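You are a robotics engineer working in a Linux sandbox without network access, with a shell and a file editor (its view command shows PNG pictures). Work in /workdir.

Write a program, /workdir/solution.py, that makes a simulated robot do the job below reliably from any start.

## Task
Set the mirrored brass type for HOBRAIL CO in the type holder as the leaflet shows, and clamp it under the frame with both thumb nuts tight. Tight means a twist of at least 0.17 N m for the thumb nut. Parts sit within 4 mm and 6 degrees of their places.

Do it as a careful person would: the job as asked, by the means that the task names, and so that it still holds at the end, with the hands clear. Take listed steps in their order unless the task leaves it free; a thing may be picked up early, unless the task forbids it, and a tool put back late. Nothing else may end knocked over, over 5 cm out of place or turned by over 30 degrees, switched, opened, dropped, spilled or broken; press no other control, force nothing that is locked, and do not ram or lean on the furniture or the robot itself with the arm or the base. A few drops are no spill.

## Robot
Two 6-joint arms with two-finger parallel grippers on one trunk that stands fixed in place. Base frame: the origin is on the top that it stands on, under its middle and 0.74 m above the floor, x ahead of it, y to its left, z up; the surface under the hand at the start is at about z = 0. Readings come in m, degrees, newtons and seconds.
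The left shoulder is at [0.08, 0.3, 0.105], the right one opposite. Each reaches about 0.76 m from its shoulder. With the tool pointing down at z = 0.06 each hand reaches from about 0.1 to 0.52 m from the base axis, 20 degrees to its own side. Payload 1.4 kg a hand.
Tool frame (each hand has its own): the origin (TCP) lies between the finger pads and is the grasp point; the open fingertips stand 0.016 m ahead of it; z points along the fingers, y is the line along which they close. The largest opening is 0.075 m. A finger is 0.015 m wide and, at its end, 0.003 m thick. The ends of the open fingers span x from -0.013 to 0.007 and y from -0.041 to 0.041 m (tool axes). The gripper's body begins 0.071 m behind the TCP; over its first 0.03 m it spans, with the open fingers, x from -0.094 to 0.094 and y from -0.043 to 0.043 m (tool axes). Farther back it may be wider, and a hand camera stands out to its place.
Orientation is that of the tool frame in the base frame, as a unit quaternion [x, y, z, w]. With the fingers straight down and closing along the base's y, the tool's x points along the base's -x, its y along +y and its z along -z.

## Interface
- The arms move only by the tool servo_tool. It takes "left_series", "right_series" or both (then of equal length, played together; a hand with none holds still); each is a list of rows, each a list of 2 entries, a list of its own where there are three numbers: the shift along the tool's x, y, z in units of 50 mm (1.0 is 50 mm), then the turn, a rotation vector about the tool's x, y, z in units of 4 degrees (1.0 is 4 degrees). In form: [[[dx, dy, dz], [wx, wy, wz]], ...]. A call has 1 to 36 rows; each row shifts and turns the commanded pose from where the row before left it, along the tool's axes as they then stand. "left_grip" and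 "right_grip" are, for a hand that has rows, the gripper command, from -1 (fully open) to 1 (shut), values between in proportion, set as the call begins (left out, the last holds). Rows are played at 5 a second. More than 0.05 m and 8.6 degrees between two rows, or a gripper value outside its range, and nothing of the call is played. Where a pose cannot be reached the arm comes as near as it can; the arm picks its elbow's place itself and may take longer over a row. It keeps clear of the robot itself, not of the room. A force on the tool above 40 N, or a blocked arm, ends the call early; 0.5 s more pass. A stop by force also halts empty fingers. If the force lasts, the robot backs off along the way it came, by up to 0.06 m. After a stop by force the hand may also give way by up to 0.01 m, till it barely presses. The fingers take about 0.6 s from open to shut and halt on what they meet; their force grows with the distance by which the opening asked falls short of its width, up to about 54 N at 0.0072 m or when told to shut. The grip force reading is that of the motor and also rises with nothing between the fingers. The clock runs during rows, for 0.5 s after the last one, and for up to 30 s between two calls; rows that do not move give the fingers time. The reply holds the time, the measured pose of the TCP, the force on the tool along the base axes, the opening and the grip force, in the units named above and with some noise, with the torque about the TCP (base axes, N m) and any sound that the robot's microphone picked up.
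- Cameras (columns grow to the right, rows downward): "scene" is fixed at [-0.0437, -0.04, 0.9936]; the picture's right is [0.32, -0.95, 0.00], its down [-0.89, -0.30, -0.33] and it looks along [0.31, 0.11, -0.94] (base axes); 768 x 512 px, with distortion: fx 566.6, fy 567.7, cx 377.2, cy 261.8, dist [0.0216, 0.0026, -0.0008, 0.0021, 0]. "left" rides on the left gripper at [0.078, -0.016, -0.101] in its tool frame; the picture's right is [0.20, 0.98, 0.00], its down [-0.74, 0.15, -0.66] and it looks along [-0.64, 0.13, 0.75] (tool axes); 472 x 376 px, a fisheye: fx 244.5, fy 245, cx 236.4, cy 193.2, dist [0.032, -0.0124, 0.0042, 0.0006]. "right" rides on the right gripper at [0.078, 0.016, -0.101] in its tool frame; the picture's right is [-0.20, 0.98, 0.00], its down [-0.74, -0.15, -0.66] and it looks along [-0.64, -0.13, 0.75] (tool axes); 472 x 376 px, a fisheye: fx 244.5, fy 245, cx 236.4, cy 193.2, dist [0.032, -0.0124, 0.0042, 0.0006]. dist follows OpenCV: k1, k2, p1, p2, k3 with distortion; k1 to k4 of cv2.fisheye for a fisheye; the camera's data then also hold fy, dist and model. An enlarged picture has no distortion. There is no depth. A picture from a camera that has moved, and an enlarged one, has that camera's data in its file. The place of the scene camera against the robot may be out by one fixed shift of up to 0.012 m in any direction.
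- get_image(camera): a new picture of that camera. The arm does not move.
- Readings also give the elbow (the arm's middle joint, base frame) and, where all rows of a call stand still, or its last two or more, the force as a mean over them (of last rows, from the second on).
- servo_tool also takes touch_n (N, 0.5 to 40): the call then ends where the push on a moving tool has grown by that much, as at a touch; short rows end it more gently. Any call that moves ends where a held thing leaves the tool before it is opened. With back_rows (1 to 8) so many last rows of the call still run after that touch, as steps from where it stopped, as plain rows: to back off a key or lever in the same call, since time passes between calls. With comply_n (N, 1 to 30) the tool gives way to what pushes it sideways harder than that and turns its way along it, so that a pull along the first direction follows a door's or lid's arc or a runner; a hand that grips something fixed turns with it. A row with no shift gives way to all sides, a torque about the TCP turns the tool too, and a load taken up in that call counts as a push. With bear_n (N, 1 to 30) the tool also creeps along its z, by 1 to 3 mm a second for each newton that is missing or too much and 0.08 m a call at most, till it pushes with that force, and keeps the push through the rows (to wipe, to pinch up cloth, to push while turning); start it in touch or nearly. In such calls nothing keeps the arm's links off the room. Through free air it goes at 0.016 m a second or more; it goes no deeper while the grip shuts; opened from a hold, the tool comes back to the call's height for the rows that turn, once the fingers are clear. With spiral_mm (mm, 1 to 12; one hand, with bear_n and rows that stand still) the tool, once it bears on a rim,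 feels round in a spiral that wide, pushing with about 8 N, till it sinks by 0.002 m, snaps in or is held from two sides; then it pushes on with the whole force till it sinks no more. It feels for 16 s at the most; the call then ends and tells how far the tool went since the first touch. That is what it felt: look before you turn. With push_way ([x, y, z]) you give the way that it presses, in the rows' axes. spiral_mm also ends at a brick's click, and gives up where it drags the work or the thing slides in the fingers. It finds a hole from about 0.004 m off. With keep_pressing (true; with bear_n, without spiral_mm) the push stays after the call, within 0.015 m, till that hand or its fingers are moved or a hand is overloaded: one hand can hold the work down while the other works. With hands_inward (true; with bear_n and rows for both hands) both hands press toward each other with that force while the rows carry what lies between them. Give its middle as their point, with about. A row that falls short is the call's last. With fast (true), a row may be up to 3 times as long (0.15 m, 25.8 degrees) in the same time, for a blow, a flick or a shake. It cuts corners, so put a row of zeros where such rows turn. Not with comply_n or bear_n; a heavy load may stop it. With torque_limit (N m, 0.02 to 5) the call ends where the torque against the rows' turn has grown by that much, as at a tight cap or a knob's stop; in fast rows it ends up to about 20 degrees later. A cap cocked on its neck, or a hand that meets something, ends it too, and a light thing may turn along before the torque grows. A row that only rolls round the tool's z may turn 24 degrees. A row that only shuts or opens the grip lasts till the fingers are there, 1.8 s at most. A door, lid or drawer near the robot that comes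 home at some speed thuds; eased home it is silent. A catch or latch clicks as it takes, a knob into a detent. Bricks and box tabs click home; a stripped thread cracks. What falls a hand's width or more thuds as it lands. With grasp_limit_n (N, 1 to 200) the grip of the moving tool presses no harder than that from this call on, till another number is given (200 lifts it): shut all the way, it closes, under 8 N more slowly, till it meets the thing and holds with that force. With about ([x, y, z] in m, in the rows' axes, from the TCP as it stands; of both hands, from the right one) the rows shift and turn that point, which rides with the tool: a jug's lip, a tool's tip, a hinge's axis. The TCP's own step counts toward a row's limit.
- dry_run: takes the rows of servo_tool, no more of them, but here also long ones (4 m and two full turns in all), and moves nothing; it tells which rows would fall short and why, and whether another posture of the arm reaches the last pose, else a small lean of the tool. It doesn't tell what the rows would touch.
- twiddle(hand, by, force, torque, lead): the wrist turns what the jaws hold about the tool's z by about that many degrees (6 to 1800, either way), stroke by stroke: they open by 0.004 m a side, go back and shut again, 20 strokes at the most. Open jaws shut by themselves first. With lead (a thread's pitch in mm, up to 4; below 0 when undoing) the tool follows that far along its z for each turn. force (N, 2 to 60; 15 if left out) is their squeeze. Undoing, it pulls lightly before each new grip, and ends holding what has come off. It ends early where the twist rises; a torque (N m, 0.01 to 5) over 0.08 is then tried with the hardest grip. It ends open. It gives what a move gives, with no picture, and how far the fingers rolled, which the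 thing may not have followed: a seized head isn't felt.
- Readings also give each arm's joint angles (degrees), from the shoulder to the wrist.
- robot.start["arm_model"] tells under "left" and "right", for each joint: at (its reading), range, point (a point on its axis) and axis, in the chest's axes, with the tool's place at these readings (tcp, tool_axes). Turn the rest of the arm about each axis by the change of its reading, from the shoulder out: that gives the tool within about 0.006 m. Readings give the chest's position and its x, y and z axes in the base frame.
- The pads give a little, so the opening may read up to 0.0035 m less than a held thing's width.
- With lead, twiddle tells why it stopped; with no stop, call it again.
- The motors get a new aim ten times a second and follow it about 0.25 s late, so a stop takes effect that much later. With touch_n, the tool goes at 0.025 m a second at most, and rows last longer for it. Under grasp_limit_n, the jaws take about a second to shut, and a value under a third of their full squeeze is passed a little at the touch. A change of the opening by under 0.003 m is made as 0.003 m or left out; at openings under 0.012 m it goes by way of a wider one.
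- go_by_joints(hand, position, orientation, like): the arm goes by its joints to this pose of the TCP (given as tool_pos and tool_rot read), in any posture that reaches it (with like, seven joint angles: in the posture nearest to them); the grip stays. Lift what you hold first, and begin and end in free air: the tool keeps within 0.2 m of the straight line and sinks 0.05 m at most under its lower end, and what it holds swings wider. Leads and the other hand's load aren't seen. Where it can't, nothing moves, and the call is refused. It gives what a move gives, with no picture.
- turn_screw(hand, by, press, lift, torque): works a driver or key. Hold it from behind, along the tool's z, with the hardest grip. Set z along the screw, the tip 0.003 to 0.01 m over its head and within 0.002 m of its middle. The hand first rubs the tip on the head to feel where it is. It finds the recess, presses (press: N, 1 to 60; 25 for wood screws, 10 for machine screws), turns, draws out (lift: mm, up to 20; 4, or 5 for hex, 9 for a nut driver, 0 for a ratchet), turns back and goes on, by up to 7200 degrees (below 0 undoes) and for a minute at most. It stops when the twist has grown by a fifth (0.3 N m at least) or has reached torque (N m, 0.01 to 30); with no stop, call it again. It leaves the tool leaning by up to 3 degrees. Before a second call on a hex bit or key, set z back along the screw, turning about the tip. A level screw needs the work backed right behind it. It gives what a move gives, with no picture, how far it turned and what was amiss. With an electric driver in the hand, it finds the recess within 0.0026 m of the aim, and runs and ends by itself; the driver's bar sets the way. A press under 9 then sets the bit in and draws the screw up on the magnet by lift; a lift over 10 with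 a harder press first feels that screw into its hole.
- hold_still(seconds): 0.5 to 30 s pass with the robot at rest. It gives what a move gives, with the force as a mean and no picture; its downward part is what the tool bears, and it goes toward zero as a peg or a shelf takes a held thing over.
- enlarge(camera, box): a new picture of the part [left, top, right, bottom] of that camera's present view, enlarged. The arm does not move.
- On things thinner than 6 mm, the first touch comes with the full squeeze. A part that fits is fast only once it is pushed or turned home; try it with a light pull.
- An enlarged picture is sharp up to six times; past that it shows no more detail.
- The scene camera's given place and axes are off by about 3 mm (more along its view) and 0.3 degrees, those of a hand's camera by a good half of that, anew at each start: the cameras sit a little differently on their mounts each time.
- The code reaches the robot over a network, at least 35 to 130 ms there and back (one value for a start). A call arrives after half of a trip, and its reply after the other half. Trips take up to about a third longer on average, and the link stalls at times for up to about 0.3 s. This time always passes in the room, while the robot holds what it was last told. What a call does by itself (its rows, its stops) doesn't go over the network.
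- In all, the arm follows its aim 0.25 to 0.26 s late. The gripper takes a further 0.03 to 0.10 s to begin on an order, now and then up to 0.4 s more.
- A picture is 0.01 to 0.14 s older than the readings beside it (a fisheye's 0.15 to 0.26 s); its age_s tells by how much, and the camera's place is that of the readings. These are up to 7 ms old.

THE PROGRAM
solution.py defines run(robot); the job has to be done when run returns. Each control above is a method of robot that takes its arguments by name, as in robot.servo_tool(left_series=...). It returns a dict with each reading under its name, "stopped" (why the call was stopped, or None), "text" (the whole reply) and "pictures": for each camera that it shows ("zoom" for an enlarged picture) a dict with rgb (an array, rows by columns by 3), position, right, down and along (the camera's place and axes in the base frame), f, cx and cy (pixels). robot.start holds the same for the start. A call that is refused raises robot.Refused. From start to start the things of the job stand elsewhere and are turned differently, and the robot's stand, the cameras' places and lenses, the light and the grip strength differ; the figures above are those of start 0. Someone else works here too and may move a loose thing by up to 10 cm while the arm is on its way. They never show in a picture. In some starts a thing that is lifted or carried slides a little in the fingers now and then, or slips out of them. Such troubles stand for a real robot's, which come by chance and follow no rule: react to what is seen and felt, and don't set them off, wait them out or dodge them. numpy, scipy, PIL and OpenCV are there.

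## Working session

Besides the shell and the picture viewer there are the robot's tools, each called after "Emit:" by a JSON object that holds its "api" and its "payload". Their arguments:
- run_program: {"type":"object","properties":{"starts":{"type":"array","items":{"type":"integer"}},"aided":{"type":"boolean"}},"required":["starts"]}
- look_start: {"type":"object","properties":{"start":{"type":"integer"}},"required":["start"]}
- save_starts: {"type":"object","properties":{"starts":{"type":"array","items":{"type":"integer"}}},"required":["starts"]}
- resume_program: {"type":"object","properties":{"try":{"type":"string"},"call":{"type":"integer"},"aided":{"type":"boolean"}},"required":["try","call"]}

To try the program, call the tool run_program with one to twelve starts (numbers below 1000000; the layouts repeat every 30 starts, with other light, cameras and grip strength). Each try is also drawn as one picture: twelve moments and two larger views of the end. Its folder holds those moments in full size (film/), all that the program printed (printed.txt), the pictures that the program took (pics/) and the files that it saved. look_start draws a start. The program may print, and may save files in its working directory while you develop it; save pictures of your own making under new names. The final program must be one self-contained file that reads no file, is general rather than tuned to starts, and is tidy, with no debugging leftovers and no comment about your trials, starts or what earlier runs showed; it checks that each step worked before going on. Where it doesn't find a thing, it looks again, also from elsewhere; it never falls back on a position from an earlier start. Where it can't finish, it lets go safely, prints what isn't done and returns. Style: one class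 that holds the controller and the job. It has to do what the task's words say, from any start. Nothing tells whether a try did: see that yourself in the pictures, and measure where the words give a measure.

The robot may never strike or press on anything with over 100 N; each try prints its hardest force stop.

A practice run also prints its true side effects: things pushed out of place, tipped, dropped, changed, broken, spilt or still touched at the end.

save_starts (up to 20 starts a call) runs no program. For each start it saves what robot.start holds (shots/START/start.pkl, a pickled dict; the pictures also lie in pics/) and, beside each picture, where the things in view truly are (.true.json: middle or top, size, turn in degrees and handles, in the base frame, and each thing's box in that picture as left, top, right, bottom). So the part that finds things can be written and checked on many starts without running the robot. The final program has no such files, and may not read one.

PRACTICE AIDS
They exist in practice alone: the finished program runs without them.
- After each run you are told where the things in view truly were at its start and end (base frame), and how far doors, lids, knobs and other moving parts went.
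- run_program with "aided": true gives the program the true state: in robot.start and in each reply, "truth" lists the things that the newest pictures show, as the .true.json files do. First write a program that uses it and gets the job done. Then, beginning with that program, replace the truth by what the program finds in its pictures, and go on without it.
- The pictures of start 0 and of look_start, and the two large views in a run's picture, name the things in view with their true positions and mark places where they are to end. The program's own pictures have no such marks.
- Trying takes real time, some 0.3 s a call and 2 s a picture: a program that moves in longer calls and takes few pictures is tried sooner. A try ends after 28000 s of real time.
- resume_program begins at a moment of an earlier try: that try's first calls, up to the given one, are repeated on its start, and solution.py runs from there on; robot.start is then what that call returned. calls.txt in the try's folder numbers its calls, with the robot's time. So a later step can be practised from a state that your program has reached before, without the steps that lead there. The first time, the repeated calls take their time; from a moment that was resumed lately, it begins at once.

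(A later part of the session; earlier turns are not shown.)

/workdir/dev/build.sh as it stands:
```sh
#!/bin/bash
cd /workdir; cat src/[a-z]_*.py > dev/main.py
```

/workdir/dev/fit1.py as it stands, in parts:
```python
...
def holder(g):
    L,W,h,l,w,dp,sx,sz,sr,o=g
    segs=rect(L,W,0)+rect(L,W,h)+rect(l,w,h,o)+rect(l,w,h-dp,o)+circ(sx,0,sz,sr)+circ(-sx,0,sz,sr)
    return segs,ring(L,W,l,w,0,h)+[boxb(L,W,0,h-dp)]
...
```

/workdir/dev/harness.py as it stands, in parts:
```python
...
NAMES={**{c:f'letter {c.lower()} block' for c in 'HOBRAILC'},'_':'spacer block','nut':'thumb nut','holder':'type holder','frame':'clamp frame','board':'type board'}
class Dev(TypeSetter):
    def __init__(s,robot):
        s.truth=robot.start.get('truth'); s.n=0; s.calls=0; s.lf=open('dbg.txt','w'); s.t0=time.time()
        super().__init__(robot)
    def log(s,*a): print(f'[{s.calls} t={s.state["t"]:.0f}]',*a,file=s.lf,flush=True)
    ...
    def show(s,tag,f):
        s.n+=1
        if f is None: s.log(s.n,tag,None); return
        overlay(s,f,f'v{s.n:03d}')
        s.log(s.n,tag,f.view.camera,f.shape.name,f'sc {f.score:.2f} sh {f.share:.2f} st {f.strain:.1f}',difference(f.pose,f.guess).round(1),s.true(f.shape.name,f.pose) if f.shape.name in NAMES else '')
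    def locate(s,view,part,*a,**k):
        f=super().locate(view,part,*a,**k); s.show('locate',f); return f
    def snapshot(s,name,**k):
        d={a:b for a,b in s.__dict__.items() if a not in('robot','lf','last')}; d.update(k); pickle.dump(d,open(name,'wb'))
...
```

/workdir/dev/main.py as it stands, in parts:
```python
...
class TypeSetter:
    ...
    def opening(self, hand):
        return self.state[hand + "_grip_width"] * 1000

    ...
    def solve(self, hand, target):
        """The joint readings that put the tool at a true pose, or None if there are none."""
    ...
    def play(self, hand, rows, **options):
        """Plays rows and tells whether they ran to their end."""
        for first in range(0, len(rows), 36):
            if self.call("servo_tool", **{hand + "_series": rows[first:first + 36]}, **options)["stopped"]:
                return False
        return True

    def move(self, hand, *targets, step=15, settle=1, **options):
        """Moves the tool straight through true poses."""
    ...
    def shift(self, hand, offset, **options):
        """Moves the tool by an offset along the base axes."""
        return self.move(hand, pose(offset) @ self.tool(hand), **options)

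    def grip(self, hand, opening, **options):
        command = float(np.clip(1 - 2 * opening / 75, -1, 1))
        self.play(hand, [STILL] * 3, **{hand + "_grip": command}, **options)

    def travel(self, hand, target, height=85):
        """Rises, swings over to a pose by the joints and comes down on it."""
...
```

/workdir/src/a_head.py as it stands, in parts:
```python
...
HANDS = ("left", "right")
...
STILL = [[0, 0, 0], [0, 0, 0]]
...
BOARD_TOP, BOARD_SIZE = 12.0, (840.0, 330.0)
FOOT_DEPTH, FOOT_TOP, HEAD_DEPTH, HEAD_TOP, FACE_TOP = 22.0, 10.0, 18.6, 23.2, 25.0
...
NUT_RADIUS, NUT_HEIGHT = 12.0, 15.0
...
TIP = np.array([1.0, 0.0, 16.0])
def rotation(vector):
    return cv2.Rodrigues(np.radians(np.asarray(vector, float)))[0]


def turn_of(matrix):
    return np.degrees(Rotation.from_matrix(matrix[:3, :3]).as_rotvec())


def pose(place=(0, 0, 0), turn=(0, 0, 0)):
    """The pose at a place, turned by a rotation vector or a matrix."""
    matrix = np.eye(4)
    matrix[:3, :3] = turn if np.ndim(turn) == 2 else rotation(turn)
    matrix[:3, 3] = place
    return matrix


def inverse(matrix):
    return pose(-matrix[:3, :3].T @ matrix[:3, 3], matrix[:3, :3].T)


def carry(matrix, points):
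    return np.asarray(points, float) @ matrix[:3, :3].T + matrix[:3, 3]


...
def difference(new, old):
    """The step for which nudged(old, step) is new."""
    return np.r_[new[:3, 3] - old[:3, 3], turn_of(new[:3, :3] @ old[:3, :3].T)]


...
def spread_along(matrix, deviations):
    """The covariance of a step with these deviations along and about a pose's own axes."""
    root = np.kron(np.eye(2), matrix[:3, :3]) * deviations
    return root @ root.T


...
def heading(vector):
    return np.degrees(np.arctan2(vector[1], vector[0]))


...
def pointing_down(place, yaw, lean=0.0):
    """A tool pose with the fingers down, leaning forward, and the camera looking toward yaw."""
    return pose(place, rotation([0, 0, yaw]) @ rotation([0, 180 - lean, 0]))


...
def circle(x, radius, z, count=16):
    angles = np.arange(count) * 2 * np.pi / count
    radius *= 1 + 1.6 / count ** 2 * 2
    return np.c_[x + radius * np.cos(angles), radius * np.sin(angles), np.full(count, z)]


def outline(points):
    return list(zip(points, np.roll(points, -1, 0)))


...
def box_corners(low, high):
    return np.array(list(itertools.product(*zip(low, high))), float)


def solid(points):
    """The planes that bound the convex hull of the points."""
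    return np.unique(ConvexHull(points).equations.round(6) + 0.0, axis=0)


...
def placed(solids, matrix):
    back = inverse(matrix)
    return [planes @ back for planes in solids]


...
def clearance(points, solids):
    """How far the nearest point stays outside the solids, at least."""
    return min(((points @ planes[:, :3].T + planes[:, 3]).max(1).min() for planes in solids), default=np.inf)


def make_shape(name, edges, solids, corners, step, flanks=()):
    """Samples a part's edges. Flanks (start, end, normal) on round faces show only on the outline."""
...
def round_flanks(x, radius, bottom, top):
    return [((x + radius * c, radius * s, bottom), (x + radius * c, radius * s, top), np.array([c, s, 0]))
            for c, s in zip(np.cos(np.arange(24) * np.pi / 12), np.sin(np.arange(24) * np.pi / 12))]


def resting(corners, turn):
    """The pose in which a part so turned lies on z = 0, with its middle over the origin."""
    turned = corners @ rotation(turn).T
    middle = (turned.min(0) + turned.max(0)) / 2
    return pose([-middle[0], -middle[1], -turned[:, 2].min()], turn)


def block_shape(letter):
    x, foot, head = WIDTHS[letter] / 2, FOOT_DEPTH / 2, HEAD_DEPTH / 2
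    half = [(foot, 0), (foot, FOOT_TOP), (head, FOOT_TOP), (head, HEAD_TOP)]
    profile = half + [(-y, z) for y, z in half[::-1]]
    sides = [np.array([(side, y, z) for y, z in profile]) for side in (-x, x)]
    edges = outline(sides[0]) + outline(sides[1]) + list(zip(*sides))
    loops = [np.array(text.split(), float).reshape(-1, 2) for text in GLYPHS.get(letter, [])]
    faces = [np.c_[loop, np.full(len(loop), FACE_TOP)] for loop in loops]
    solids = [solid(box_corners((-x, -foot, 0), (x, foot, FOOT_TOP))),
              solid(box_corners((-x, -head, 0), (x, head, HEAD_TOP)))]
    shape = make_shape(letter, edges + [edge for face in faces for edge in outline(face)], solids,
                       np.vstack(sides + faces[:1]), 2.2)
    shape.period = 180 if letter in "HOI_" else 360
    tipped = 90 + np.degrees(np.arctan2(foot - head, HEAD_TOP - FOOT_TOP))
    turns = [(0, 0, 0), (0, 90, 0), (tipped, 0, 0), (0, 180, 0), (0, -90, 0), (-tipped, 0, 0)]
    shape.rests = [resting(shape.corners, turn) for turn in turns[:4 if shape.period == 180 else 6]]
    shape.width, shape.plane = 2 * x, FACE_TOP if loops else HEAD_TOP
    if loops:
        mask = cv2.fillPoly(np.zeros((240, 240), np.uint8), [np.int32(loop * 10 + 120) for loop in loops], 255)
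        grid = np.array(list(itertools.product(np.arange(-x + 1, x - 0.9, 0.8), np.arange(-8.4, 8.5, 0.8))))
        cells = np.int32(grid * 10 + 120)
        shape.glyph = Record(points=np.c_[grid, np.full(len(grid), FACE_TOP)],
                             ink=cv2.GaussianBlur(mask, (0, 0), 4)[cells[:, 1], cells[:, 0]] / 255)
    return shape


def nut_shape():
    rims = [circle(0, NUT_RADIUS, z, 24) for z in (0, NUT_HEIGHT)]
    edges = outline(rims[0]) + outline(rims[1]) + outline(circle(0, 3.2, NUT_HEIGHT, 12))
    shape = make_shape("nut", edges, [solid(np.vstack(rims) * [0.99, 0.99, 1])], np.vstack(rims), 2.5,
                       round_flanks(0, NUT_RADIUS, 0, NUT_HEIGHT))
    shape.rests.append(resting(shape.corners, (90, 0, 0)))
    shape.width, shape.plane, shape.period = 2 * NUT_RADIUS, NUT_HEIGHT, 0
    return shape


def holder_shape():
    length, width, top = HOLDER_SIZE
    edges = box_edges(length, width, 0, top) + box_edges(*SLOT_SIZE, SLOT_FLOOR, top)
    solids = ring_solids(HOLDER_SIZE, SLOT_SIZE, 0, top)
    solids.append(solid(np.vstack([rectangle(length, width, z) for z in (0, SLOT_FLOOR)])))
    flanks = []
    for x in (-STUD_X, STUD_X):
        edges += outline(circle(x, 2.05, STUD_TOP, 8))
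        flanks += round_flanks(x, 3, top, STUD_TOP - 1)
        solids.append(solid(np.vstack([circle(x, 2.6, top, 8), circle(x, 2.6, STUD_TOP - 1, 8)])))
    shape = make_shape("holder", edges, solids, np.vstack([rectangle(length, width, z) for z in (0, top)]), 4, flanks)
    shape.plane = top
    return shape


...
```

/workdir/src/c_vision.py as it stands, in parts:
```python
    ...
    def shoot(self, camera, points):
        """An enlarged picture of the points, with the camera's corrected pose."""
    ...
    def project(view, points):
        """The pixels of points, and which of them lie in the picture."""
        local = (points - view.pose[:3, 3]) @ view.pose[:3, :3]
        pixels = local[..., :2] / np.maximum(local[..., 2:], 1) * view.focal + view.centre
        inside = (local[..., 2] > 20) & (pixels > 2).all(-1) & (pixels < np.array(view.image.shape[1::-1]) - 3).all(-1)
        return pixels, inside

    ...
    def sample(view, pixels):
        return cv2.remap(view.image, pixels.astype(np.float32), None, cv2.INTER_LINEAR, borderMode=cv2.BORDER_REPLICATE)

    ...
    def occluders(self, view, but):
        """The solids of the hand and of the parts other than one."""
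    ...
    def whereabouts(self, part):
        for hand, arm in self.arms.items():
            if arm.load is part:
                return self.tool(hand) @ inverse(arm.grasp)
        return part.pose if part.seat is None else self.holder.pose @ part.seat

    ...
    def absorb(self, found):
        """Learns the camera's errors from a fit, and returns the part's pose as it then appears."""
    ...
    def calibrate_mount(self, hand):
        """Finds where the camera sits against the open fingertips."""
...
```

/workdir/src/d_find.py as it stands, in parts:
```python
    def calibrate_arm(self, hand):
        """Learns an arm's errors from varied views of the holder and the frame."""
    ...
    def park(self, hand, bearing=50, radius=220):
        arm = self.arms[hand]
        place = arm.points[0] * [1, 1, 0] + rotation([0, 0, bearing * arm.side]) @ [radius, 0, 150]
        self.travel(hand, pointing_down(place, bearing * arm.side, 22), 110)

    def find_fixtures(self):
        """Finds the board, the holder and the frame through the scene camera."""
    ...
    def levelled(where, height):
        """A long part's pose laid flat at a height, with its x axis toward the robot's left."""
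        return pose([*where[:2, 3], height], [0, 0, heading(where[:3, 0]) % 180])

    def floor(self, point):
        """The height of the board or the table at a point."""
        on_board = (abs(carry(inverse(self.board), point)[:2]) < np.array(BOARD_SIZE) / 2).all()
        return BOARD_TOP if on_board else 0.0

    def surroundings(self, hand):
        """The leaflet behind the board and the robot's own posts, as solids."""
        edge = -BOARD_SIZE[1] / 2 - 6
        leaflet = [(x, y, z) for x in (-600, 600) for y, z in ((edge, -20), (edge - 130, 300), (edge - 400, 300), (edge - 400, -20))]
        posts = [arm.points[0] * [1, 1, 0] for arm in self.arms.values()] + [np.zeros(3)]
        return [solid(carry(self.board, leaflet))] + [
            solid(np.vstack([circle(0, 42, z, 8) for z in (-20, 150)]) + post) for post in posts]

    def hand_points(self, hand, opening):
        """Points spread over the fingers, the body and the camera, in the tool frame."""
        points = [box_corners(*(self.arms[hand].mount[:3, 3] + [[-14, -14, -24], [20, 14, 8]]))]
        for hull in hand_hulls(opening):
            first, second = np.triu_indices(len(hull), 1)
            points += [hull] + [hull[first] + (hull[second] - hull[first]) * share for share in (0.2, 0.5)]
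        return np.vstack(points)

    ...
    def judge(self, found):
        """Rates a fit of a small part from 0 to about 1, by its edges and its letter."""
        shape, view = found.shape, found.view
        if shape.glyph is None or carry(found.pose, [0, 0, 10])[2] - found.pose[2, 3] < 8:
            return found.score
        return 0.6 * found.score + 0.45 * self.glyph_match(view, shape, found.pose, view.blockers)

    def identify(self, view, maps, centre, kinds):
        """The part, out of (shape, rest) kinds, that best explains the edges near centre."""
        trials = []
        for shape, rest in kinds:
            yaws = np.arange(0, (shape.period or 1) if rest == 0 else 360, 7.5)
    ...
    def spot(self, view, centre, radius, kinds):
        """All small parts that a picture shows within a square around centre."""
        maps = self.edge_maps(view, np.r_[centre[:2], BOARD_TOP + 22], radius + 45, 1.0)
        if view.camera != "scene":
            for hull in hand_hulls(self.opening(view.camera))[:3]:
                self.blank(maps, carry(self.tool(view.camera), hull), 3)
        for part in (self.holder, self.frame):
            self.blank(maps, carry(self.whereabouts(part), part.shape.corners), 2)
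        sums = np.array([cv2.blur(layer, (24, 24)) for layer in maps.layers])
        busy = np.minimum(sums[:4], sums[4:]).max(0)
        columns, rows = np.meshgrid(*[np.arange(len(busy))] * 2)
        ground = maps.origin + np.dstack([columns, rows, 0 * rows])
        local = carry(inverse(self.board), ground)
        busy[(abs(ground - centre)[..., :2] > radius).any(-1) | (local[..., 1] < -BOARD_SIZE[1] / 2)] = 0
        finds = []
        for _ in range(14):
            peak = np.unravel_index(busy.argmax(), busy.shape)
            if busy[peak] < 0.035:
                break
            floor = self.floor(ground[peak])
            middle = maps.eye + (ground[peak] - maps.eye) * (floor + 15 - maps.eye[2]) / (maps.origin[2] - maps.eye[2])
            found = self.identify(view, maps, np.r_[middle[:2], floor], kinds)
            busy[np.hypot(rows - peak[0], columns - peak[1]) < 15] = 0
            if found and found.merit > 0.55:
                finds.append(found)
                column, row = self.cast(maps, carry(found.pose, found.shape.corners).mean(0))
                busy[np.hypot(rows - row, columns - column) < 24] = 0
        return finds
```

View /workdir/dev/a.png

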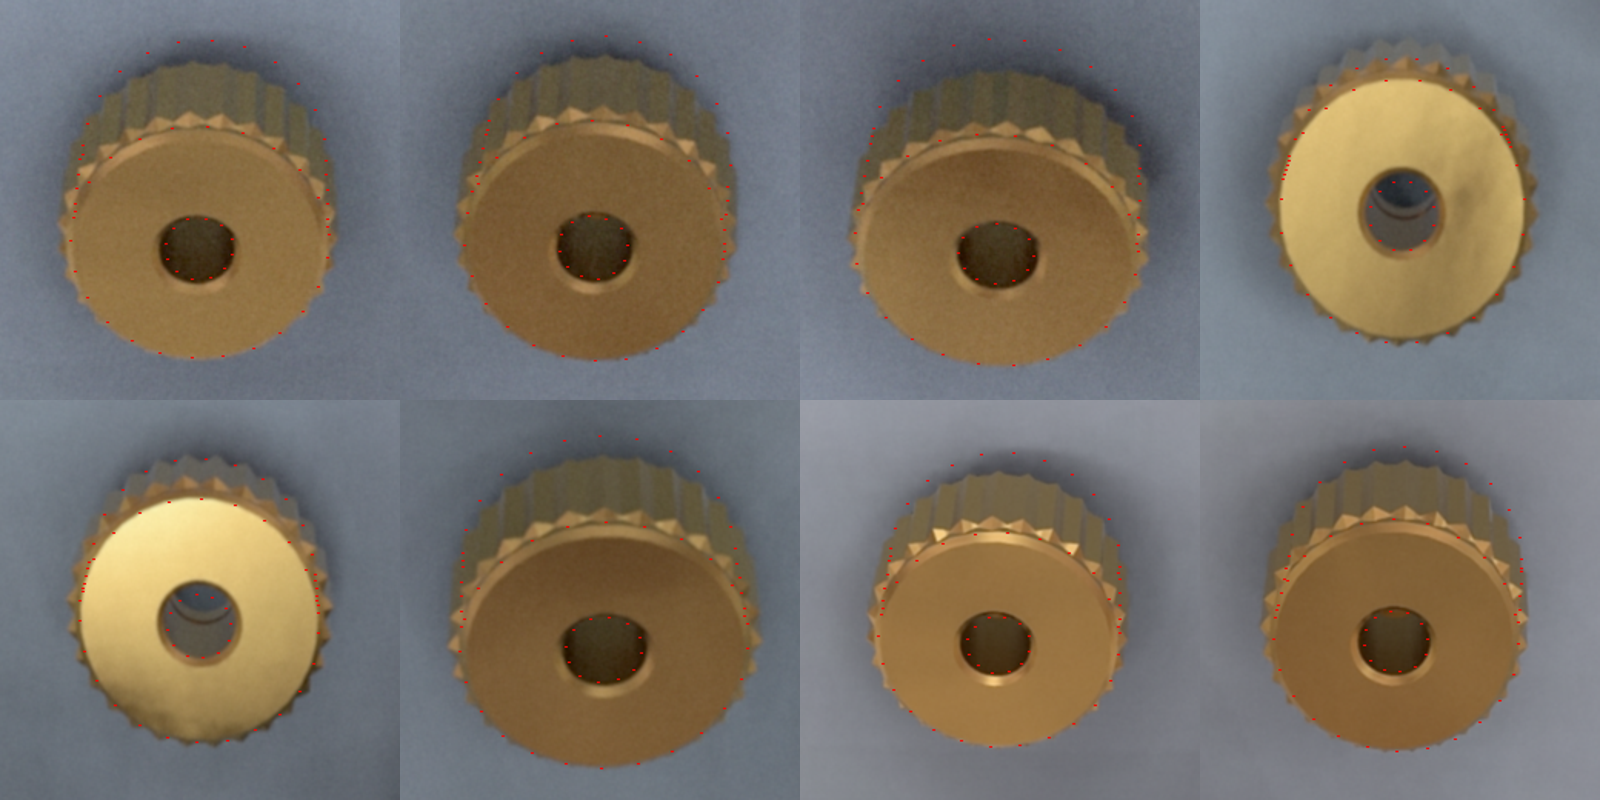

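```bash
cd /workdir/src; python3 - <<'E'
s=open('a_head.py').read()
a=s.index("def nut_shape");b=s.index("def holder_shape")
s=s[:a]+'''def nut_shape():
    face, low, high = circle(0, 10.85, NUT_HEIGHT, 24), circle(0, 11.65, 4.8, 24), circle(0, 11.65, 13.6, 24)
    edges = outline(face) + outline(low) + outline(circle(0, 3.7, NUT_HEIGHT, 12))
    shape = make_shape("nut", edges, [solid(np.vstack([face, low, high]) * [0.99, 0.99, 1])],
                       np.vstack([face, low, high, circle(0, 6, 0, 12)]), 2.5, round_flanks(0, 11.8, 5, 13.6))
    shape.rests += [resting(shape.corners, turn) for turn in ((90, 0, 0), (0, 180, 0))]
    shape.width, shape.plane, shape.period = 2 * NUT_RADIUS, NUT_HEIGHT, 0
    shape.grasps = grasp_choices([(1, 24, [0, 0, 8])])
    return shape


def grasp_choices(axes):
    """Tool poses in a part's frame, for (closing axis, width, point between the fingertips) entries."""
    choices = []
    for (axis, width, point), sign, angle in itertools.product(axes, (1, -1), range(0, 360, 15)):
        closing = sign * np.eye(3)[axis]
        forward = rotation(closing * angle) @ -np.eye(3)[0 if axis == 2 else 2]
        turn = np.c_[np.cross(closing, forward), closing, forward]
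        tip = point + np.array([0, 0, 5 * abs(turn[2, 0])])
        choices.append(Record(pose=pose(tip - turn @ TIP, turn), width=width, axis=axis))
    return choices


'''+s[b:]
s=s.replace('''    if loops:
        mask''','''    shape.grasps = grasp_choices([(1, HEAD_DEPTH, [0, 0, 13.3]), (0, 2 * x, [0, 0, 8]), (2, shape.plane, [0, 0, shape.plane / 2])])
    if loops:
        mask''').replace("tip = point + np.array([0, 0, 5 * abs(turn[2, 0])])","tip = point + np.array([0, 0, 5 * abs(turn[2, 0])])")
open('a_head.py','w').write(s)
s=open('d_find.py').read()
s=s.replace('''        shape, view = found.shape, found.view
        if shape.glyph is None or carry(found.pose, [0, 0, 10])[2] - found.pose[2, 3] < 8:
            return found.score
''','''        shape, view = found.shape, found.view
        middle = shape.corners.mean(0)
        colours = self.sample(view, self.project(view, carry(found.pose, middle + (shape.points - middle) * 0.7))[0][None])[0]
        brass = (colours[:, 0] - colours[:, 2] > 0.24).mean()
        if (brass > 0.25) == (shape.name == "_"):
            return 0.0
        if shape.glyph is None or found.pose[2, 2] < 0.8:
            return found.score
''')
s=s.replace('''        busy[(abs(ground''','''        busy[busy < maximum_filter(busy, 9)] = 0
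        busy[(abs(ground''')
open('d_find.py','w').write(s)
E
cat > e_plan.py <<'E'
    # ---- Planning ----

    def obstacles(self, but):
        return [planes for part in self.parts if part is not but and (where := self.whereabouts(part)) is not None
                for planes in placed(part.shape.solids, where)]

    def effort(self, hand, target, opening, obstacles):
        """How awkward a tool pose is among the obstacles; None if it can't be taken."""
        joints = self.solve(hand, target)
        above = None if joints is None else self.solve(hand, pose([0, 0, 42]) @ target)
        if above is None:
            return None
        slack = min(self.slack(hand, joints), self.slack(hand, above) + 3)
        points = carry(target, self.hand_points(hand, opening))
        local = carry(inverse(self.board), points)
        ground = (points[:, 2] - BOARD_TOP * (abs(local[:, :2]) < np.array(BOARD_SIZE) / 2 + 3).all(1)).min()
        room = min(clearance(points, self.surroundings(hand)) - 5, clearance(points[points[:, 2] < 60], obstacles), ground + 1)
        if slack < 5 or room < 2:
            return None
        lean = np.degrees(np.arccos(min(1, -target[2, 2])))
        return (lean / 25) ** 2 + 6 / slack + 2 / room

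    def holds(self, part, where):
        """The effort of each (hand, grasp number) that can take a part lying at a pose."""
        obstacles, efforts = self.obstacles(part), {}
        for number, grasp in enumerate(part.shape.grasps):
            target = where @ grasp.pose
            if target[2, 2] < -0.6 and abs(target[2, 1]) < 0.16:
                for hand in HANDS:
                    effort = self.effort(hand, target, grasp.width + 14, obstacles)
                    if effort is not None:
                        efforts[hand, number] = effort
        return efforts

    def free_spots(self, part):
        """A few clear places on the board: near each arm and between the two."""
        grid = carry(self.board, list(itertools.product(range(-390, 391, 15), range(-100, 136, 15), [0])))
        others = self.obstacles(part)
        room = np.min([((grid + [0, 0, 7]) @ planes[:, :3].T + planes[:, 3]).max(1) for planes in others], axis=0)
        reach = np.array([np.linalg.norm(grid[:, :2] - arm.points[0, :2], axis=1) for arm in self.arms.values()])
        crowding = 8 * np.maximum(0, 55 - room) + 1e4 * (room < 30)
        spots = []
        for strain in (abs(reach - 270).max(0), abs(reach - 270).max(0), abs(reach[0] - 260), abs(reach[1] - 260)):
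            spots.append(grid[np.argmin(strain + crowding)])
            crowding = crowding + 1e4 * (np.linalg.norm(grid - spots[-1], axis=1) < 60)
        return spots

    def plan(self, part, goals):
        """The first move (hand, grasp, destination) on the easiest way to the goals; no destination is the goal itself."""
        here = self.holds(part, part.pose)

        def link(first, second):
            return min(((first[key] + second[key], key) for key in first if key in second), default=(np.inf, None))

        effort, key = link(here, goals)
        best = (effort, key, None)
        for rests in ([0], range(len(part.shape.rests))):
            if best[0] < (3.5 if rests == [0] else np.inf):
                break
            stops = [pose(spot, [0, 0, yaw]) @ part.shape.rests[rest]
                     for spot in self.free_spots(part) for rest in rests for yaw in range(0, 360, 30)]
            holds = [self.holds(part, stop) for stop in stops]
            costs = [link(efforts, goals)[0] for efforts in holds]
            for _ in range(2):
                costs = [min(cost, min(2 + link(efforts, other)[0] + onward for other, onward in zip(holds, costs)))
                         for efforts, cost in zip(holds, costs)]
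            for stop, efforts, cost in zip(stops, holds, costs):
                effort, key = link(here, efforts)
                if 2 + effort + cost < best[0]:
                    best = (2 + effort + cost, key, stop)
        return None if best[1] is None else (best[1][0], part.shape.grasps[best[1][1]], best[2])

    # ---- Picking and carrying ----

    def look_at(self, hand, part, place, turn):
        """The pose of a lying part as this hand's camera sees it now; None if it is not where it was."""
        view = self.shoot(hand, carry(part.pose, box_corners(part.shape.corners.min(0) - 20, part.shape.corners.max(0) + 20)))
        found = view and self.locate(view, part, part.pose, place, turn)
        if not found or found.share < 0.3 or found.strain > 7 or self.judge(found) < 0.6:
            return None
        seen = self.absorb(found)
        part.pose = self.settled(part, seen)
        return seen

    def settled(self, part, seen):
        """The pose in which a part seen so must lie on the floor under it."""
        rest = part.shape.rests[part.rest]
        base = seen @ inverse(rest)
        middle = carry(seen, part.shape.corners).mean(0)
        flat = pose([0, 0, self.floor(middle)], [0, 0, heading(base[:3, 0])]) @ rest
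        flat[:2, 3] += (middle - carry(flat, part.shape.corners).mean(0))[:2]
        return flat

    def pick(self, hand, part, grasp):
        """Takes a part, aiming by the hand's camera on the way down; tells whether it is held."""
        arm = self.arms[hand]
        self.grip(hand, grasp.width + 14)
        self.travel(hand, pose([0, 0, 45]) @ part.pose @ grasp.pose)
        for height, place, turn in ((18, 4, 4), (0, 2, 2)):
            for _ in range(3):
                seen = self.look_at(hand, part, place, turn)
                if seen is None:
                    return False
                target = pose([0, 0, height]) @ seen @ grasp.pose
                miss = difference(target, self.tool(hand))
                if height or np.linalg.norm(miss[:2]) < 2.5:
                    break
                self.move(hand, pose([0, 0, 18]) @ target)
            self.move(hand, target, step=8)
        for _ in range(2):
            seen = self.look_at(hand, part, 2, 2)
            if seen is None or (abs(difference(seen @ grasp.pose, self.tool(hand))[:3]) < [1.5, 1.5, 0.9]).all():
                break
            self.move(hand, seen @ grasp.pose)
        before = inverse(self.tool(hand)) @ (part.pose if seen is None else seen)
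        self.grip(hand, 0, grasp_limit_n=30)
        self.play(hand, [STILL] * 2)
        arm.load, arm.grasp = part, inverse(before)
        self.shift(hand, [0, 0, 45], step=10)
        return self.check_load(hand)

    def check_load(self, hand):
        """Measures how the held part sits in the fingers; tells whether it is still there."""
        arm, tool = self.arms[hand], self.tool(hand)
        part, guess = arm.load, tool @ inverse(arm.grasp)
        if self.opening(hand) < 6:
            return False
        view = self.shoot(hand, carry(guess, box_corners(part.shape.corners.min(0) - 10, part.shape.corners.max(0) + 10)))
        found = self.fit(view, part.shape, guess, spread_along(pose(turn=tool[:3, :3]), [2.5, 1.2, 2.5, 2, 5, 3]), view.blockers)
        if found is None or found.score < 0.5:
            return False
        arm.grasp = inverse(found.pose) @ tool
        return True

    def release(self, hand, width):
        """Opens the fingers a little and lifts them clear."""
        arm = self.arms[hand]
        self.grip(hand, width + 9)
        arm.load = None
        self.shift(hand, [0, 0, 40], step=10)

    def put_down(self, hand, part, grasp, where):
        """Sets the held part down at a free place."""
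        arm = self.arms[hand]
        self.travel(hand, pose([0, 0, 40]) @ where @ arm.grasp)
        if not self.check_load(hand):
            return False
        self.move(hand, pose([0, 0, 6]) @ where @ arm.grasp, step=10)
        self.move(hand, pose([0, 0, -3]) @ where @ arm.grasp, step=3)
        part.rest = int(np.argmax([rest[2, :3] @ where[2, :3] for rest in part.shape.rests]))
        part.pose = self.settled(part, self.tool(hand) @ inverse(arm.grasp))
        self.release(hand, grasp.width)
        return self.look_at(hand, part, 3, 4) is not None

E
cat >> ../dev/harness.py <<'E'
def from_truth(s):
    off=s.holder.pose[:2,3]-np.array([t for t in s.truth if 'holder' in t['name']][0]['centre'][:2])*1000
    pool=list(s.truth0)
    for p in s.blocks+s.nuts:
        c=[t for t in pool if t['name']==NAMES[p.shape.name]]
        if c: pool.remove(c[0]); p.pose=pose([*(np.array(c[0]['centre'][:2])*1000+off),12],[0,0,c[0]['yaw']])
E
python3 - <<'E'
s=open('/workdir/dev/harness.py').read()
s=s.replace("s.truth=robot.start.get('truth');","s.truth=s.truth0=robot.start.get('truth');")
s=s.replace("    def snapshot(","""    def check_load(s,hand):
        s.keep=True; ok=super().check_load(hand); s.keep=False
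        g=inverse(s.arms[hand].grasp); s.log('   load',ok,'w',round(s.opening(hand),1),'F',s.state[hand+'_finger_force'],'in tool',g[:3,3],turn_of(g@inverse(pose(turn=np.round(g[:3,:3])))) if abs(g[2,2])>.9 else '')
        return ok
    keep=False
    def fit(s,*a,**k):
        f=super().fit(*a,**k)
        if s.keep: s.show('held',f)
        return f
    def plan(s,part,goals):
        t=time.time(); r=super().plan(part,goals)
        s.log('PLAN',part.shape.name,r and (r[0],r[1].axis,r[1].pose[:3,2].round(2),r[2] if r[2] is None else (r[2][:3,3].round(),r[2][2,:3].round(1))),f'{time.time()-t:.1f}s'); return r
    def snapshot(""")
open('/workdir/dev/harness.py','w').write(s)
E
../dev/build.sh; cd ..; cat > solution.py <<'E'
import sys; sys.path.insert(0,'/workdir/dev')
from harness import *
def see_holder(s,h):
    tool=s.tool(h); x=carry(inverse(s.holder.pose),tool[:3,3])[0]
    v=s.shoot(h,carry(s.holder.pose,box_corners((-135,-35,0),(135,35,36))))
    f=s.locate(v,s.holder,s.holder.pose,2,.5); H=s.absorb(f); s.holder.pose=s.levelled(H,12); return H
def rel(s,h,H,tag):
    B=inverse(H)@s.tool(h)@inverse(s.arms[h].grasp); t=turn_of(B@pose(turn=np.round(B[:3,:3]).T))
    s.log('  ',tag,'block in holder',B[:3,3],t,'F',s.state.get(h+'_mean force',s.state[h+'_force'])); return B
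def run(robot):
    s=Dev(robot)
    for h in HANDS: s.park(h)
    s.find_fixtures(); from_truth(s)
    for h in HANDS:
        s.travel(h,pointing_down([280,250*s.arms[h].side,120],0),110)
        s.calibrate_mount(h); s.log('mount',s.arms[h].mount_error); s.grip(h,30); s.calibrate_arm(h); s.park(h)
    edge=-87.2; last=None
    for k,part in enumerate(s.blocks[:4]):
        w=part.shape.width
        seat=pose([edge+w/2+4,0,12],[0,0,180])
        for att in range(3):
            goals={key:e for key,e in s.holds(part,s.holder.pose@seat).items() if part.shape.grasps[key[1]].axis==1 and part.shape.grasps[key[1]].pose[2,2]<-.85}
            h,g,stop=s.plan(part,goals)
            if last and last!=h: s.park(last)
            last=h
            if not s.pick(h,part,g): s.log('pick failed'); return
            if stop is None: break
            s.put_down(h,part,g,stop)
        arm=s.arms[h]
        tilt=6
        aim=pose([0,1.5,0])@seat@pose(turn=[-tilt,0,0])
        s.travel(h,s.holder.pose@pose([0,0,35])@aim@arm.grasp)
        s.check_load(h)
        for z in (16,15,15):
            H=see_holder(s,h); rel(s,h,H,f'before z{z}')
            s.move(h,H@pose([0,0,z])@aim@arm.grasp,step=6)
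        H=see_holder(s,h); rel(s,h,H,'hover')
        for d in ([0,0,-3],[0,0,-3],[0,0,-2],[0,-2,0],[0,-2,0],[0,-2,0],[0,0,-3],[0,0,-3],[0,0,-3],[0,2,0],[0,0,-3],[-3,0,0],[-3,0,0],[-3,0,0],[2,0,2]):
            s.shift(h,H[:3,:3]@d,step=2,settle=2); rel(s,h,H,f'{d} dead'); H2=see_holder(s,h); rel(s,h,H2,'      seen')
        s.check_load(h)
        part.seat=inverse(H2)@s.tool(h)@inverse(arm.grasp)
        s.release(h,g.width)
        v=s.shoot(h,carry(s.holder.pose@seat,box_corners((-40,-30,0),(40,30,25)))); s.show('set',s.fit(v,part.shape,s.whereabouts(part),np.diag([2,2,2,1,1,2])**2,s.occluders(v,part)))
        edge+=w
E
```

```text
(no output)
```

Emit:
{"api": "run_program", "payload": {"starts": [1], "aided": true}}

```text
start 1: the program ran to its end; ended at 267 s after 187 calls; force stops 0; side effects: none; picture: runs/010_start1/film.png
truly, at the start (base frame, m): type holder middle [0.238, 0.018, 0.03], turned -108.0 degrees; letter h block middle [0.195, -0.214, 0.024], turned -19.0 degrees; letter o block middle [0.319, 0.417, 0.024], turned -143.0 degrees; letter b block middle [0.428, -0.162, 0.024], turned -102.0 degrees; letter r block middle [0.406, 0.411, 0.024], turned -139.0 degrees; letter a block middle [0.2, 0.303, 0.024], turned -160.0 degrees; letter i block middle [0.493, 0.01, 0.024], turned -126.0 degrees; letter l block middle [0.448, 0.112, 0.024], turned -32.0 degrees; spacer block middle [0.185, 0.338, 0.024], turned -98.0 degrees; letter c block middle [0.34, -0.208, 0.024], turned 144.0 degrees; letter o block middle [0.491, 0.097, 0.024], turned 173.0 degrees; clamp frame middle [0.38, 0.09, 0.024], turned -90.0 degrees; thumb nut middle [0.439, 0.197, 0.02], turned 96.0 degrees; thumb nut middle [0.412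, -0.079, 0.02], turned 61.0 degrees; type board middle [0.345, 0.09, 0.01], turned -90.0 degrees; blue t-shirt middle [0.282, -0.519, 0.032], its own corners (two of the hem, then the upper outer ends) [[0.361, -0.515, 0.001], [0.289, -0.523, 0.001], [0.233, -0.421, 0.001], [0.337, -0.596, 0.001]], the middle of its top edge [0.198, -0.497, 0.005], 20% lying open
truly, at the end (base frame, m): type holder middle [0.238, 0.018, 0.03], turned -108.0 degrees; letter h block middle [0.214, -0.056, 0.036], turned -108.0 degrees; letter o block middle [0.223, -0.029, 0.039], turned 170.0 degrees; letter b block middle [0.413, -0.211, 0.024], turned -109.0 degrees; letter r block middle [0.406, 0.411, 0.024], turned -139.0 degrees; letter a block middle [0.2, 0.303, 0.024], turned -160.0 degrees; letter i block middle [0.493, 0.01, 0.024], turned -125.0 degrees; letter l block middle [0.448, 0.112, 0.024], turned -32.0 degrees; spacer block middle [0.185, 0.338, 0.024], turned -98.0 degrees; letter c block middle [0.34, -0.208, 0.024], turned 144.0 degrees; letter o block middle [0.491, 0.097, 0.024], turned 173.0 degrees; clamp frame middle [0.38, 0.09, 0.024], turned -90.0 degrees; thumb nut middle [0.439, 0.197, 0.02], turned 96.0 degrees; thumb nut middle [0.412, -0.079, 0.02], turned 61.0 degrees; type board middle [0.345, 0.09, 0.01], turned -90.0 degrees; type leaflet middle [0.615, 0.09, 0.133], turned -90.0 degrees
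```

```bash
cd /workdir; cat runs/010_start1/dbg.txt | grep -v 'locate.*\(holder\|frame\)' | cut -c1-170
```

```text
[8 t=12] mount [ 3.67  0.04 -0.37]
[30 t=64] mount [1.82 2.54 0.5 ]
[47 t=99] PLAN H ('right', 1, array([ 0.,  0., -1.]), None) 0.2s
[51 t=110] 23 locate right H sc 0.95 sh 1.00 st 0.7 [ 0.6 -1.4 -0.9  0.1  0.2 -0.5] err [ -3.83 -10.04] yaw -0.5 tz 0.024 tilt 0
[53 t=112] 24 locate right H sc 0.96 sh 1.00 st 1.2 [-0.4 -0.5 -0.7 -0.3  0.4  0.2] err [ -4.14 -10.44] yaw -0.3 tz 0.024 tilt 0
[55 t=114] 25 locate right H sc 0.92 sh 1.00 st 0.7 [-0.2  0.6  0.7 -0.1  0.2  0.2] err [-4.08 -9.59] yaw -0.1 tz 0.024 tilt 0
[59 t=118] 26 held right H sc 0.95 sh 0.68 st 2.0 [-0.9 -2.2 -0.2  0.3  0.1 -0.8] err [-4.39 -9.62] yaw 0.2 tz 0.065 tilt 0
[59 t=118]    load True w 18.0 F 30.6 in tool [ 0.42  2.48 29.22] [ 0.01 -0.02  0.54]
[61 t=123] 27 held right H sc 0.96 sh 0.67 st 1.7 [ 1.7 -1.1 -0.1  0.   0.1  0.2] err [-7.63 -7.71] yaw 0.4 tz 0.073 tilt 6
[61 t=123]    load True w 18.0 F 30.3 in tool [ 0.97  0.51 29.11] [-0.05 -0.01  0.33]
[62 t=123]    before z16 block in holder [-74.05  -4.34  47.06] [ 5.56 -0.07  0.18] F [-0.42, -0.8, -1.23]
[64 t=125]    before z15 block in holder [-73.25   0.33  32.28] [ 5.68 -1.5   0.49] F [-0.6, -0.3, -0.8]
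[66 t=126]    before z15 block in holder [-73.83   2.61  26.12] [ 6.21  0.06 -0.24] F [-0.6, -2.2, -1.5]
[68 t=128]    hover block in holder [-73.23   2.65  25.88] [ 6.27 -0.15 -0.14] F [-0.1, 0.0, -0.3]
[69 t=129]    [0, 0, -3] dead block in holder [-72.79   2.92  25.08] [ 6.28 -0.14 -0.14] F [0.25, -0.26, -0.63]
[70 t=129]          seen block in holder [-73.04   2.76  25.26] [ 6.39 -0.14 -0.16] F [0.25, -0.26, -0.63]
[71 t=131]    [0, 0, -3] dead block in holder [-72.68   2.73  21.98] [ 6.28 -0.25 -0.13] F [-0.23, -0.25, -0.6]
[72 t=131]          seen block in holder [-73.19   2.62  21.85] [ 6.33 -0.27 -0.11] F [-0.23, -0.25, -0.6]
[73 t=132]    [0, 0, -2] dead block in holder [-72.36   2.66  21.83] [ 6.28 -0.35 -0.11] F [0.35, 0.06, 2.27]
[74 t=132]          seen block in holder [-73.19   2.65  21.73] [ 6.35 -0.27 -0.11] F [0.35, 0.06, 2.27]
[75 t=134]    [0, -2, 0] dead block in holder [-72.18   2.02  21.78] [ 6.28 -0.43 -0.26] F [-0.01, -0.07, 1.74]
[76 t=134]          seen block in holder [-72.74   2.68  21.81] [ 6.35 -0.32 -0.17] F [-0.01, -0.07, 1.74]
[77 t=135]    [0, -2, 0] dead block in holder [-72.19   1.05  21.73] [ 6.29 -0.5  -0.25] F [-0.16, 0.47, 0.31]
[78 t=135]          seen block in holder [-72.92   2.23  21.78] [ 6.4  -0.3  -0.12] F [-0.16, 0.47, 0.31]
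[79 t=136]    [0, -2, 0] dead block in holder [-73.04  -0.6   20.7 ] [ 6.52 -0.45 -0.24] F [-0.4, 0.15, -0.57]
[80 t=136]          seen block in holder [-73.73   0.52  20.46] [ 6.56 -0.31 -0.08] F [-0.4, 0.15, -0.57]
[81 t=138]    [0, 0, -3] dead block in holder [-72.62  -0.57  18.05] [ 6.68 -0.49 -0.07] F [-0.41, 0.85, 0.14]
[82 t=138]          seen block in holder [-73.3    0.61  17.66] [ 6.67 -0.37  0.12] F [-0.41, 0.85, 0.14]
[83 t=140]    [0, 0, -3] dead block in holder [-73.03  -0.32  15.36] [ 6.68 -0.55 -0.06] F [-0.35, 0.48, 0.05]
[84 t=140]          seen block in holder [-73.79   0.82  15.15] [ 6.74 -0.42  0.17] F [-0.35, 0.48, 0.05]
[85 t=141]    [0, 0, -3] dead block in holder [-72.62  -0.44  14.39] [ 6.68 -0.6  -0.05] F [-0.31, 1.05, 1.15]
[86 t=141]          seen block in holder [-73.52   1.05  14.45] [ 6.77 -0.28  0.03] F [-0.31, 1.05, 1.15]
[87 t=143]    [0, 2, 0] dead block in holder [-72.44   0.1   14.32] [ 6.62 -0.73 -0.05] F [0.83, 1.11, 1.88]
[88 t=143]          seen block in holder [-73.45   1.01  14.26] [ 6.68 -0.44 -0.04] F [0.83, 1.11, 1.88]
[89 t=144]    [0, 0, -3] dead block in holder [-72.19   0.34  13.95] [ 6.63 -0.76 -0.05] F [0.34, 0.83, 4.4]
[90 t=144]          seen block in holder [-73.8    0.76  14.21] [ 6.67 -0.39 -0.06] F [0.34, 0.83, 4.4]
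[91 t=146]    [-3, 0, 0] dead block in holder [-72.5    0.04  14.07] [ 6.58 -1.44 -0.05] F [0.14, 1.1, 4.24]
[92 t=146]          seen block in holder [-73.62   1.01  14.35] [ 6.71 -1.07 -0.03] F [0.14, 1.1, 4.24]
[93 t=147]    [-3, 0, 0] dead block in holder [-73.04  -0.09  13.97] [ 6.37 -2.14 -0.04] F [0.52, 1.48, 4.8]
[94 t=147]          seen block in holder [-73.89   1.23  14.02] [ 6.52 -1.74  0.04] F [0.52, 1.48, 4.8]
[95 t=149]    [-3, 0, 0] dead block in holder [-73.46  -0.07  13.98] [ 6.28 -2.49 -0.03] F [0.41, 1.72, 4.77]
[96 t=149]          seen block in holder [-73.85   1.    13.9 ] [ 6.5  -2.02  0.12] F [0.41, 1.72, 4.77]
[97 t=150]    [2, 0, 2] dead block in holder [-74.07   0.03  14.19] [ 6.27 -2.35 -0.03] F [-0.82, -0.23, 2.67]
[98 t=150]          seen block in holder [-74.25   1.03  14.07] [ 6.44 -1.94  0.06] F [-0.82, -0.23, 2.67]
[99 t=150] 47 held right H sc 0.94 sh 0.66 st 0.6 [ 0.2  1.2 -0.4  1.3 -0.   0.3] err [-5.13 -7.15] yaw 0.1 tz 0.037 tilt 6
[99 t=150]    load True w 18.0 F 30.3 in tool [-0.26  0.61 29.59] [-0.45 -1.17 -0.12]
[102 t=154] 48 set right H sc 0.80 sh 1.00 st 4.4 [ 0.8 -0.3 -0.4 -2.3 -3.6  1.4] err [-4.35 -7.56] yaw 1.6 tz 0.036 tilt 0
[102 t=154] PLAN O ('left', 1, array([ 0.,  0., -1.]), (array([302., 395.,  12.]), array([0., 0., 1.]))) 9.7s
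[106 t=172] 49 locate left O sc 0.97 sh 1.00 st 2.1 [-0.8  0.8 -0.6  0.8  0.5 -0. ] err [-5.21 -7.88] yaw -0.0 tz 0.024 tilt 0
[108 t=174] 50 locate left O sc 0.96 sh 1.00 st 2.1 [ 0.2  0.4 -0.3  0.9  0.5  0.2] err [-4.69 -7.81] yaw 0.1 tz 0.024 tilt 0
[110 t=176] 51 locate left O sc 0.92 sh 1.00 st 1.8 [0.6 0.1 0.1 0.7 0.4 0. ] err [-4.13 -7.95] yaw 0.1 tz 0.024 tilt 0
[112 t=177] 52 locate left O sc 0.93 sh 1.00 st 1.9 [-0.2  0.3  0.1  0.7  0.5  0.3] err [-4.36 -7.86] yaw 0.4 tz 0.024 tilt 0
[117 t=183] 53 held left O sc 1.00 sh 0.69 st 0.2 [-0.2  0.2  0.1  0.2 -0.4 -0.2] err [-5.17 -8.23] yaw 0.3 tz 0.065 tilt 0
[117 t=183]    load True w 18.1 F 30.5 in tool [ 1.08  0.3  27.78] [ 0.3  -0.52 -0.07]
[119 t=187] 54 held left O sc 0.99 sh 0.69 st 0.2 [ 0.1 -0.3 -0.  -0.1 -0.1 -0.1] err [-4.43 -8.54] yaw 0.1 tz 0.067 tilt 0
[119 t=187]    load True w 18.1 F 29.5 in tool [ 0.76  0.19 27.8 ] [ 0.3  -0.65  0.  ]
[124 t=194] 55 locate left O sc 0.88 sh 1.00 st 0.9 [-0.4  0.1  0.3  0.3 -0.3  0.5] err [-4.29 -7.81] yaw 1.3 tz 0.024 tilt 0
[124 t=194] PLAN O ('left', 1, array([ 0.,  0., -1.]), None) 0.2s
[127 t=202] 56 locate left O sc 0.95 sh 1.00 st 2.1 [-1.8 -0.1 -1.1  0.3  0.8  0. ] err [-6.15 -7.98] yaw 1.4 tz 0.024 tilt 0
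[129 t=204] 57 locate left O sc 0.95 sh 1.00 st 1.8 [ 0.8 -0.5 -0.9  0.4  0.6 -0.5] err [-4.89 -8.45] yaw 0.9 tz 0.024 tilt 0
[131 t=206] 58 locate left O sc 0.92 sh 1.00 st 1.5 [ 0.4  0.1 -0.5  0.4  0.5 -0.1] err [-4.45 -8.32] yaw 0.8 tz 0.024 tilt 0
[133 t=207] 59 locate left O sc 0.93 sh 1.00 st 1.3 [-0.3 -0.1 -0.2  0.4  0.4 -0. ] err [-4.69 -8.58] yaw 0.8 tz 0.024 tilt 0
[138 t=213] 60 held left O sc 0.98 sh 0.70 st 0.6 [-0.6 -0.1  0.1  0.8  0.6  0.7] err [-5.43 -8.62] yaw 1.3 tz 0.066 tilt 0
[138 t=213]    load True w 18.1 F 30.7 in tool [ 1.11  0.33 29.  ] [-0.34 -1.03 -0.63]
[141 t=224] 61 held left O sc 0.96 sh 0.69 st 0.6 [ 0.4 -0.4  0.2  0.2  0.7 -0.6] err [-4.4  -7.33] yaw 0.2 tz 0.067 tilt 6
[141 t=224]    load True w 18.1 F 30.4 in tool [ 0.91  0.84 28.71] [ 0.37 -0.97 -0.04]
[142 t=224]    before z16 block in holder [-53.45   2.04  44.38] [ 5.61 -0.81 -0.62] F [-0.42, 0.63, -1.14]
[144 t=226]    before z15 block in holder [-53.26   2.37  39.4 ] [ 5.47 -0.14 -0.62] F [0.0, -0.9, 6.2]
[146 t=227]    before z15 block in holder [-53.44   2.28  39.12] [ 5.01  0.17 -0.37] F [0.1, -0.7, 9.8]
[148 t=229]    hover block in holder [-54.19   1.78  38.28] [5.47 0.57 0.21] F [-1.0, -1.0, 14.5]
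[149 t=230]    [0, 0, -3] dead block in holder [-54.46   1.76  38.21] [5.39 0.64 0.37] F [0.33, -0.26, 15.8]
[150 t=230]          seen block in holder [-54.19   1.74  38.35] [5.32 0.65 0.36] F [0.33, -0.26, 15.8]
[151 t=232]    [0, 0, -3] dead block in holder [-54.59   1.51  37.83] [5.02 0.97 0.29] F [0.31, -0.71, 16.41]
[152 t=232]          seen block in holder [-54.8    1.16  37.88] [4.98 0.91 0.34] F [0.31, -0.71, 16.41]
[153 t=233]    [0, 0, -2] dead block in holder [-54.91   1.74  37.53] [4.8  0.91 0.29] F [0.43, -0.25, 17.81]
[154 t=233]          seen block in holder [-54.94   1.28  37.7 ] [4.81 0.87 0.34] F [0.43, -0.25, 17.81]
[155 t=234]    [0, -2, 0] dead block in holder [-55.06   1.34  37.45] [4.91 0.9  0.45] F [-0.76, 1.23, 16.25]
[156 t=234]          seen block in holder [-55.14   1.08  37.73] [4.95 0.87 0.48] F [-0.76, 1.23, 16.25]
[157 t=236]    [0, -2, 0] dead block in holder [-54.89   0.95  37.43] [4.89 0.7  0.45] F [-1.31, 0.96, 16.11]
[158 t=236]          seen block in holder [-54.84   1.02  38.09] [4.87 0.73 0.49] F [-1.31, 0.96, 16.11]
[159 t=237]    [0, -2, 0] dead block in holder [-54.94   0.59  37.34] [5.02 0.54 0.45] F [-0.87, -0.27, 16.98]
[160 t=237]          seen block in holder [-54.94   0.36  37.64] [4.93 0.44 0.54] F [-0.87, -0.27, 16.98]
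[161 t=239]    [0, 0, -3] dead block in holder [-54.98   0.38  37.29] [4.87 0.57 0.45] F [-0.52, -0.02, 19.22]
[162 t=239]          seen block in holder [-54.8    0.01  37.85] [4.82 0.52 0.53] F [-0.52, -0.02, 19.22]
[163 t=240]    [0, 0, -3] dead block in holder [-55.15   0.13  37.06] [4.61 0.83 0.44] F [-0.1, -0.62, 19.39]
[164 t=240]          seen block in holder [-54.91  -0.08  37.84] [4.61 0.85 0.53] F [-0.1, -0.62, 19.39]
[165 t=242]    [0, 0, -3] dead block in holder [-54.99  -0.12  36.05] [4.49 0.72 0.54] F [-0.31, 0.16, 20.74]
[166 t=242]          seen block in holder [-54.74  -0.55  36.7 ] [4.49 0.64 0.65] F [-0.31, 0.16, 20.74]
[167 t=243]    [0, 2, 0] dead block in holder [-54.97  -0.29  35.9 ] [4.2  0.72 0.45] F [0.28, -0.05, 20.0]
[168 t=243]          seen block in holder [-54.7   -0.92  36.67] [4.23 0.69 0.58] F [0.28, -0.05, 20.0]
[169 t=245]    [0, 0, -3] dead block in holder [-54.29  -0.5   35.06] [4.08 0.6  0.54] F [0.09, 0.05, 21.33]
[170 t=245]          seen block in holder [-53.37  -1.26  35.64] [4.08 0.57 0.64] F [0.09, 0.05, 21.33]
[171 t=246]    [-3, 0, 0] dead block in holder [-54.88  -0.27  34.99] [4.13 0.52 0.54] F [-0.72, 1.69, 20.28]
[172 t=246]          seen block in holder [-53.6   -1.67  35.76] [4.11 0.45 0.76] F [-0.72, 1.69, 20.28]
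[173 t=248]    [-3, 0, 0] dead block in holder [-55.59   0.2   35.15] [4.24 0.11 0.56] F [0.03, 1.41, 19.67]
[174 t=248]          seen block in holder [-53.48  -1.64  35.99] [4.22 0.1  0.85] F [0.03, 1.41, 19.67]
[175 t=249]    [-3, 0, 0] dead block in holder [-56.03   0.38  35.19] [ 4.44 -0.36  0.8 ] F [-0.09, 1.7, 19.56]
[176 t=249]          seen block in holder [-53.27  -2.1   35.78] [ 4.38 -0.43  1.21] F [-0.09, 1.7, 19.56]
[177 t=251]    [2, 0, 2] dead block in holder [-56.01  -0.26  35.18] [ 4.3  -0.32  0.8 ] F [0.57, 0.67, 19.63]
[178 t=251]          seen block in holder [-52.57  -2.48  35.8 ] [ 4.28 -0.36  1.18] F [0.57, 0.67, 19.63]
[179 t=251] 81 held left O sc 0.98 sh 0.68 st 1.2 [-0.5 -1.2  1.1 -3.9  0.2  0.6] err [ -7.94 -11.73] yaw 0.5 tz 0.06 tilt 5
[179 t=251]    load True w 18.1 F 30.4 in tool [-0.4   0.65 27.6 ] [-0.56 -4.84 -0.37]
[182 t=255] 82 set left O sc 0.45 sh 0.83 st 3.0 [-4.  -2.7 -2.7  0.   0.9  1.2] err [-11.43 -22.56] yaw 84.7 tz 0.039 tilt 94
[182 t=255] PLAN B ('right', 1, array([ 0.,  0., -1.]), None) 0.2s
[187 t=267] 83 locate right B sc 0.06 sh 0.94 st 3.0 [-5.  12.3  0.7  0.1  0.2 -2.5] err [ 5.58 52.58] yaw 4.5 tz 0.024 tilt 0
[187 t=267] pick failed
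```

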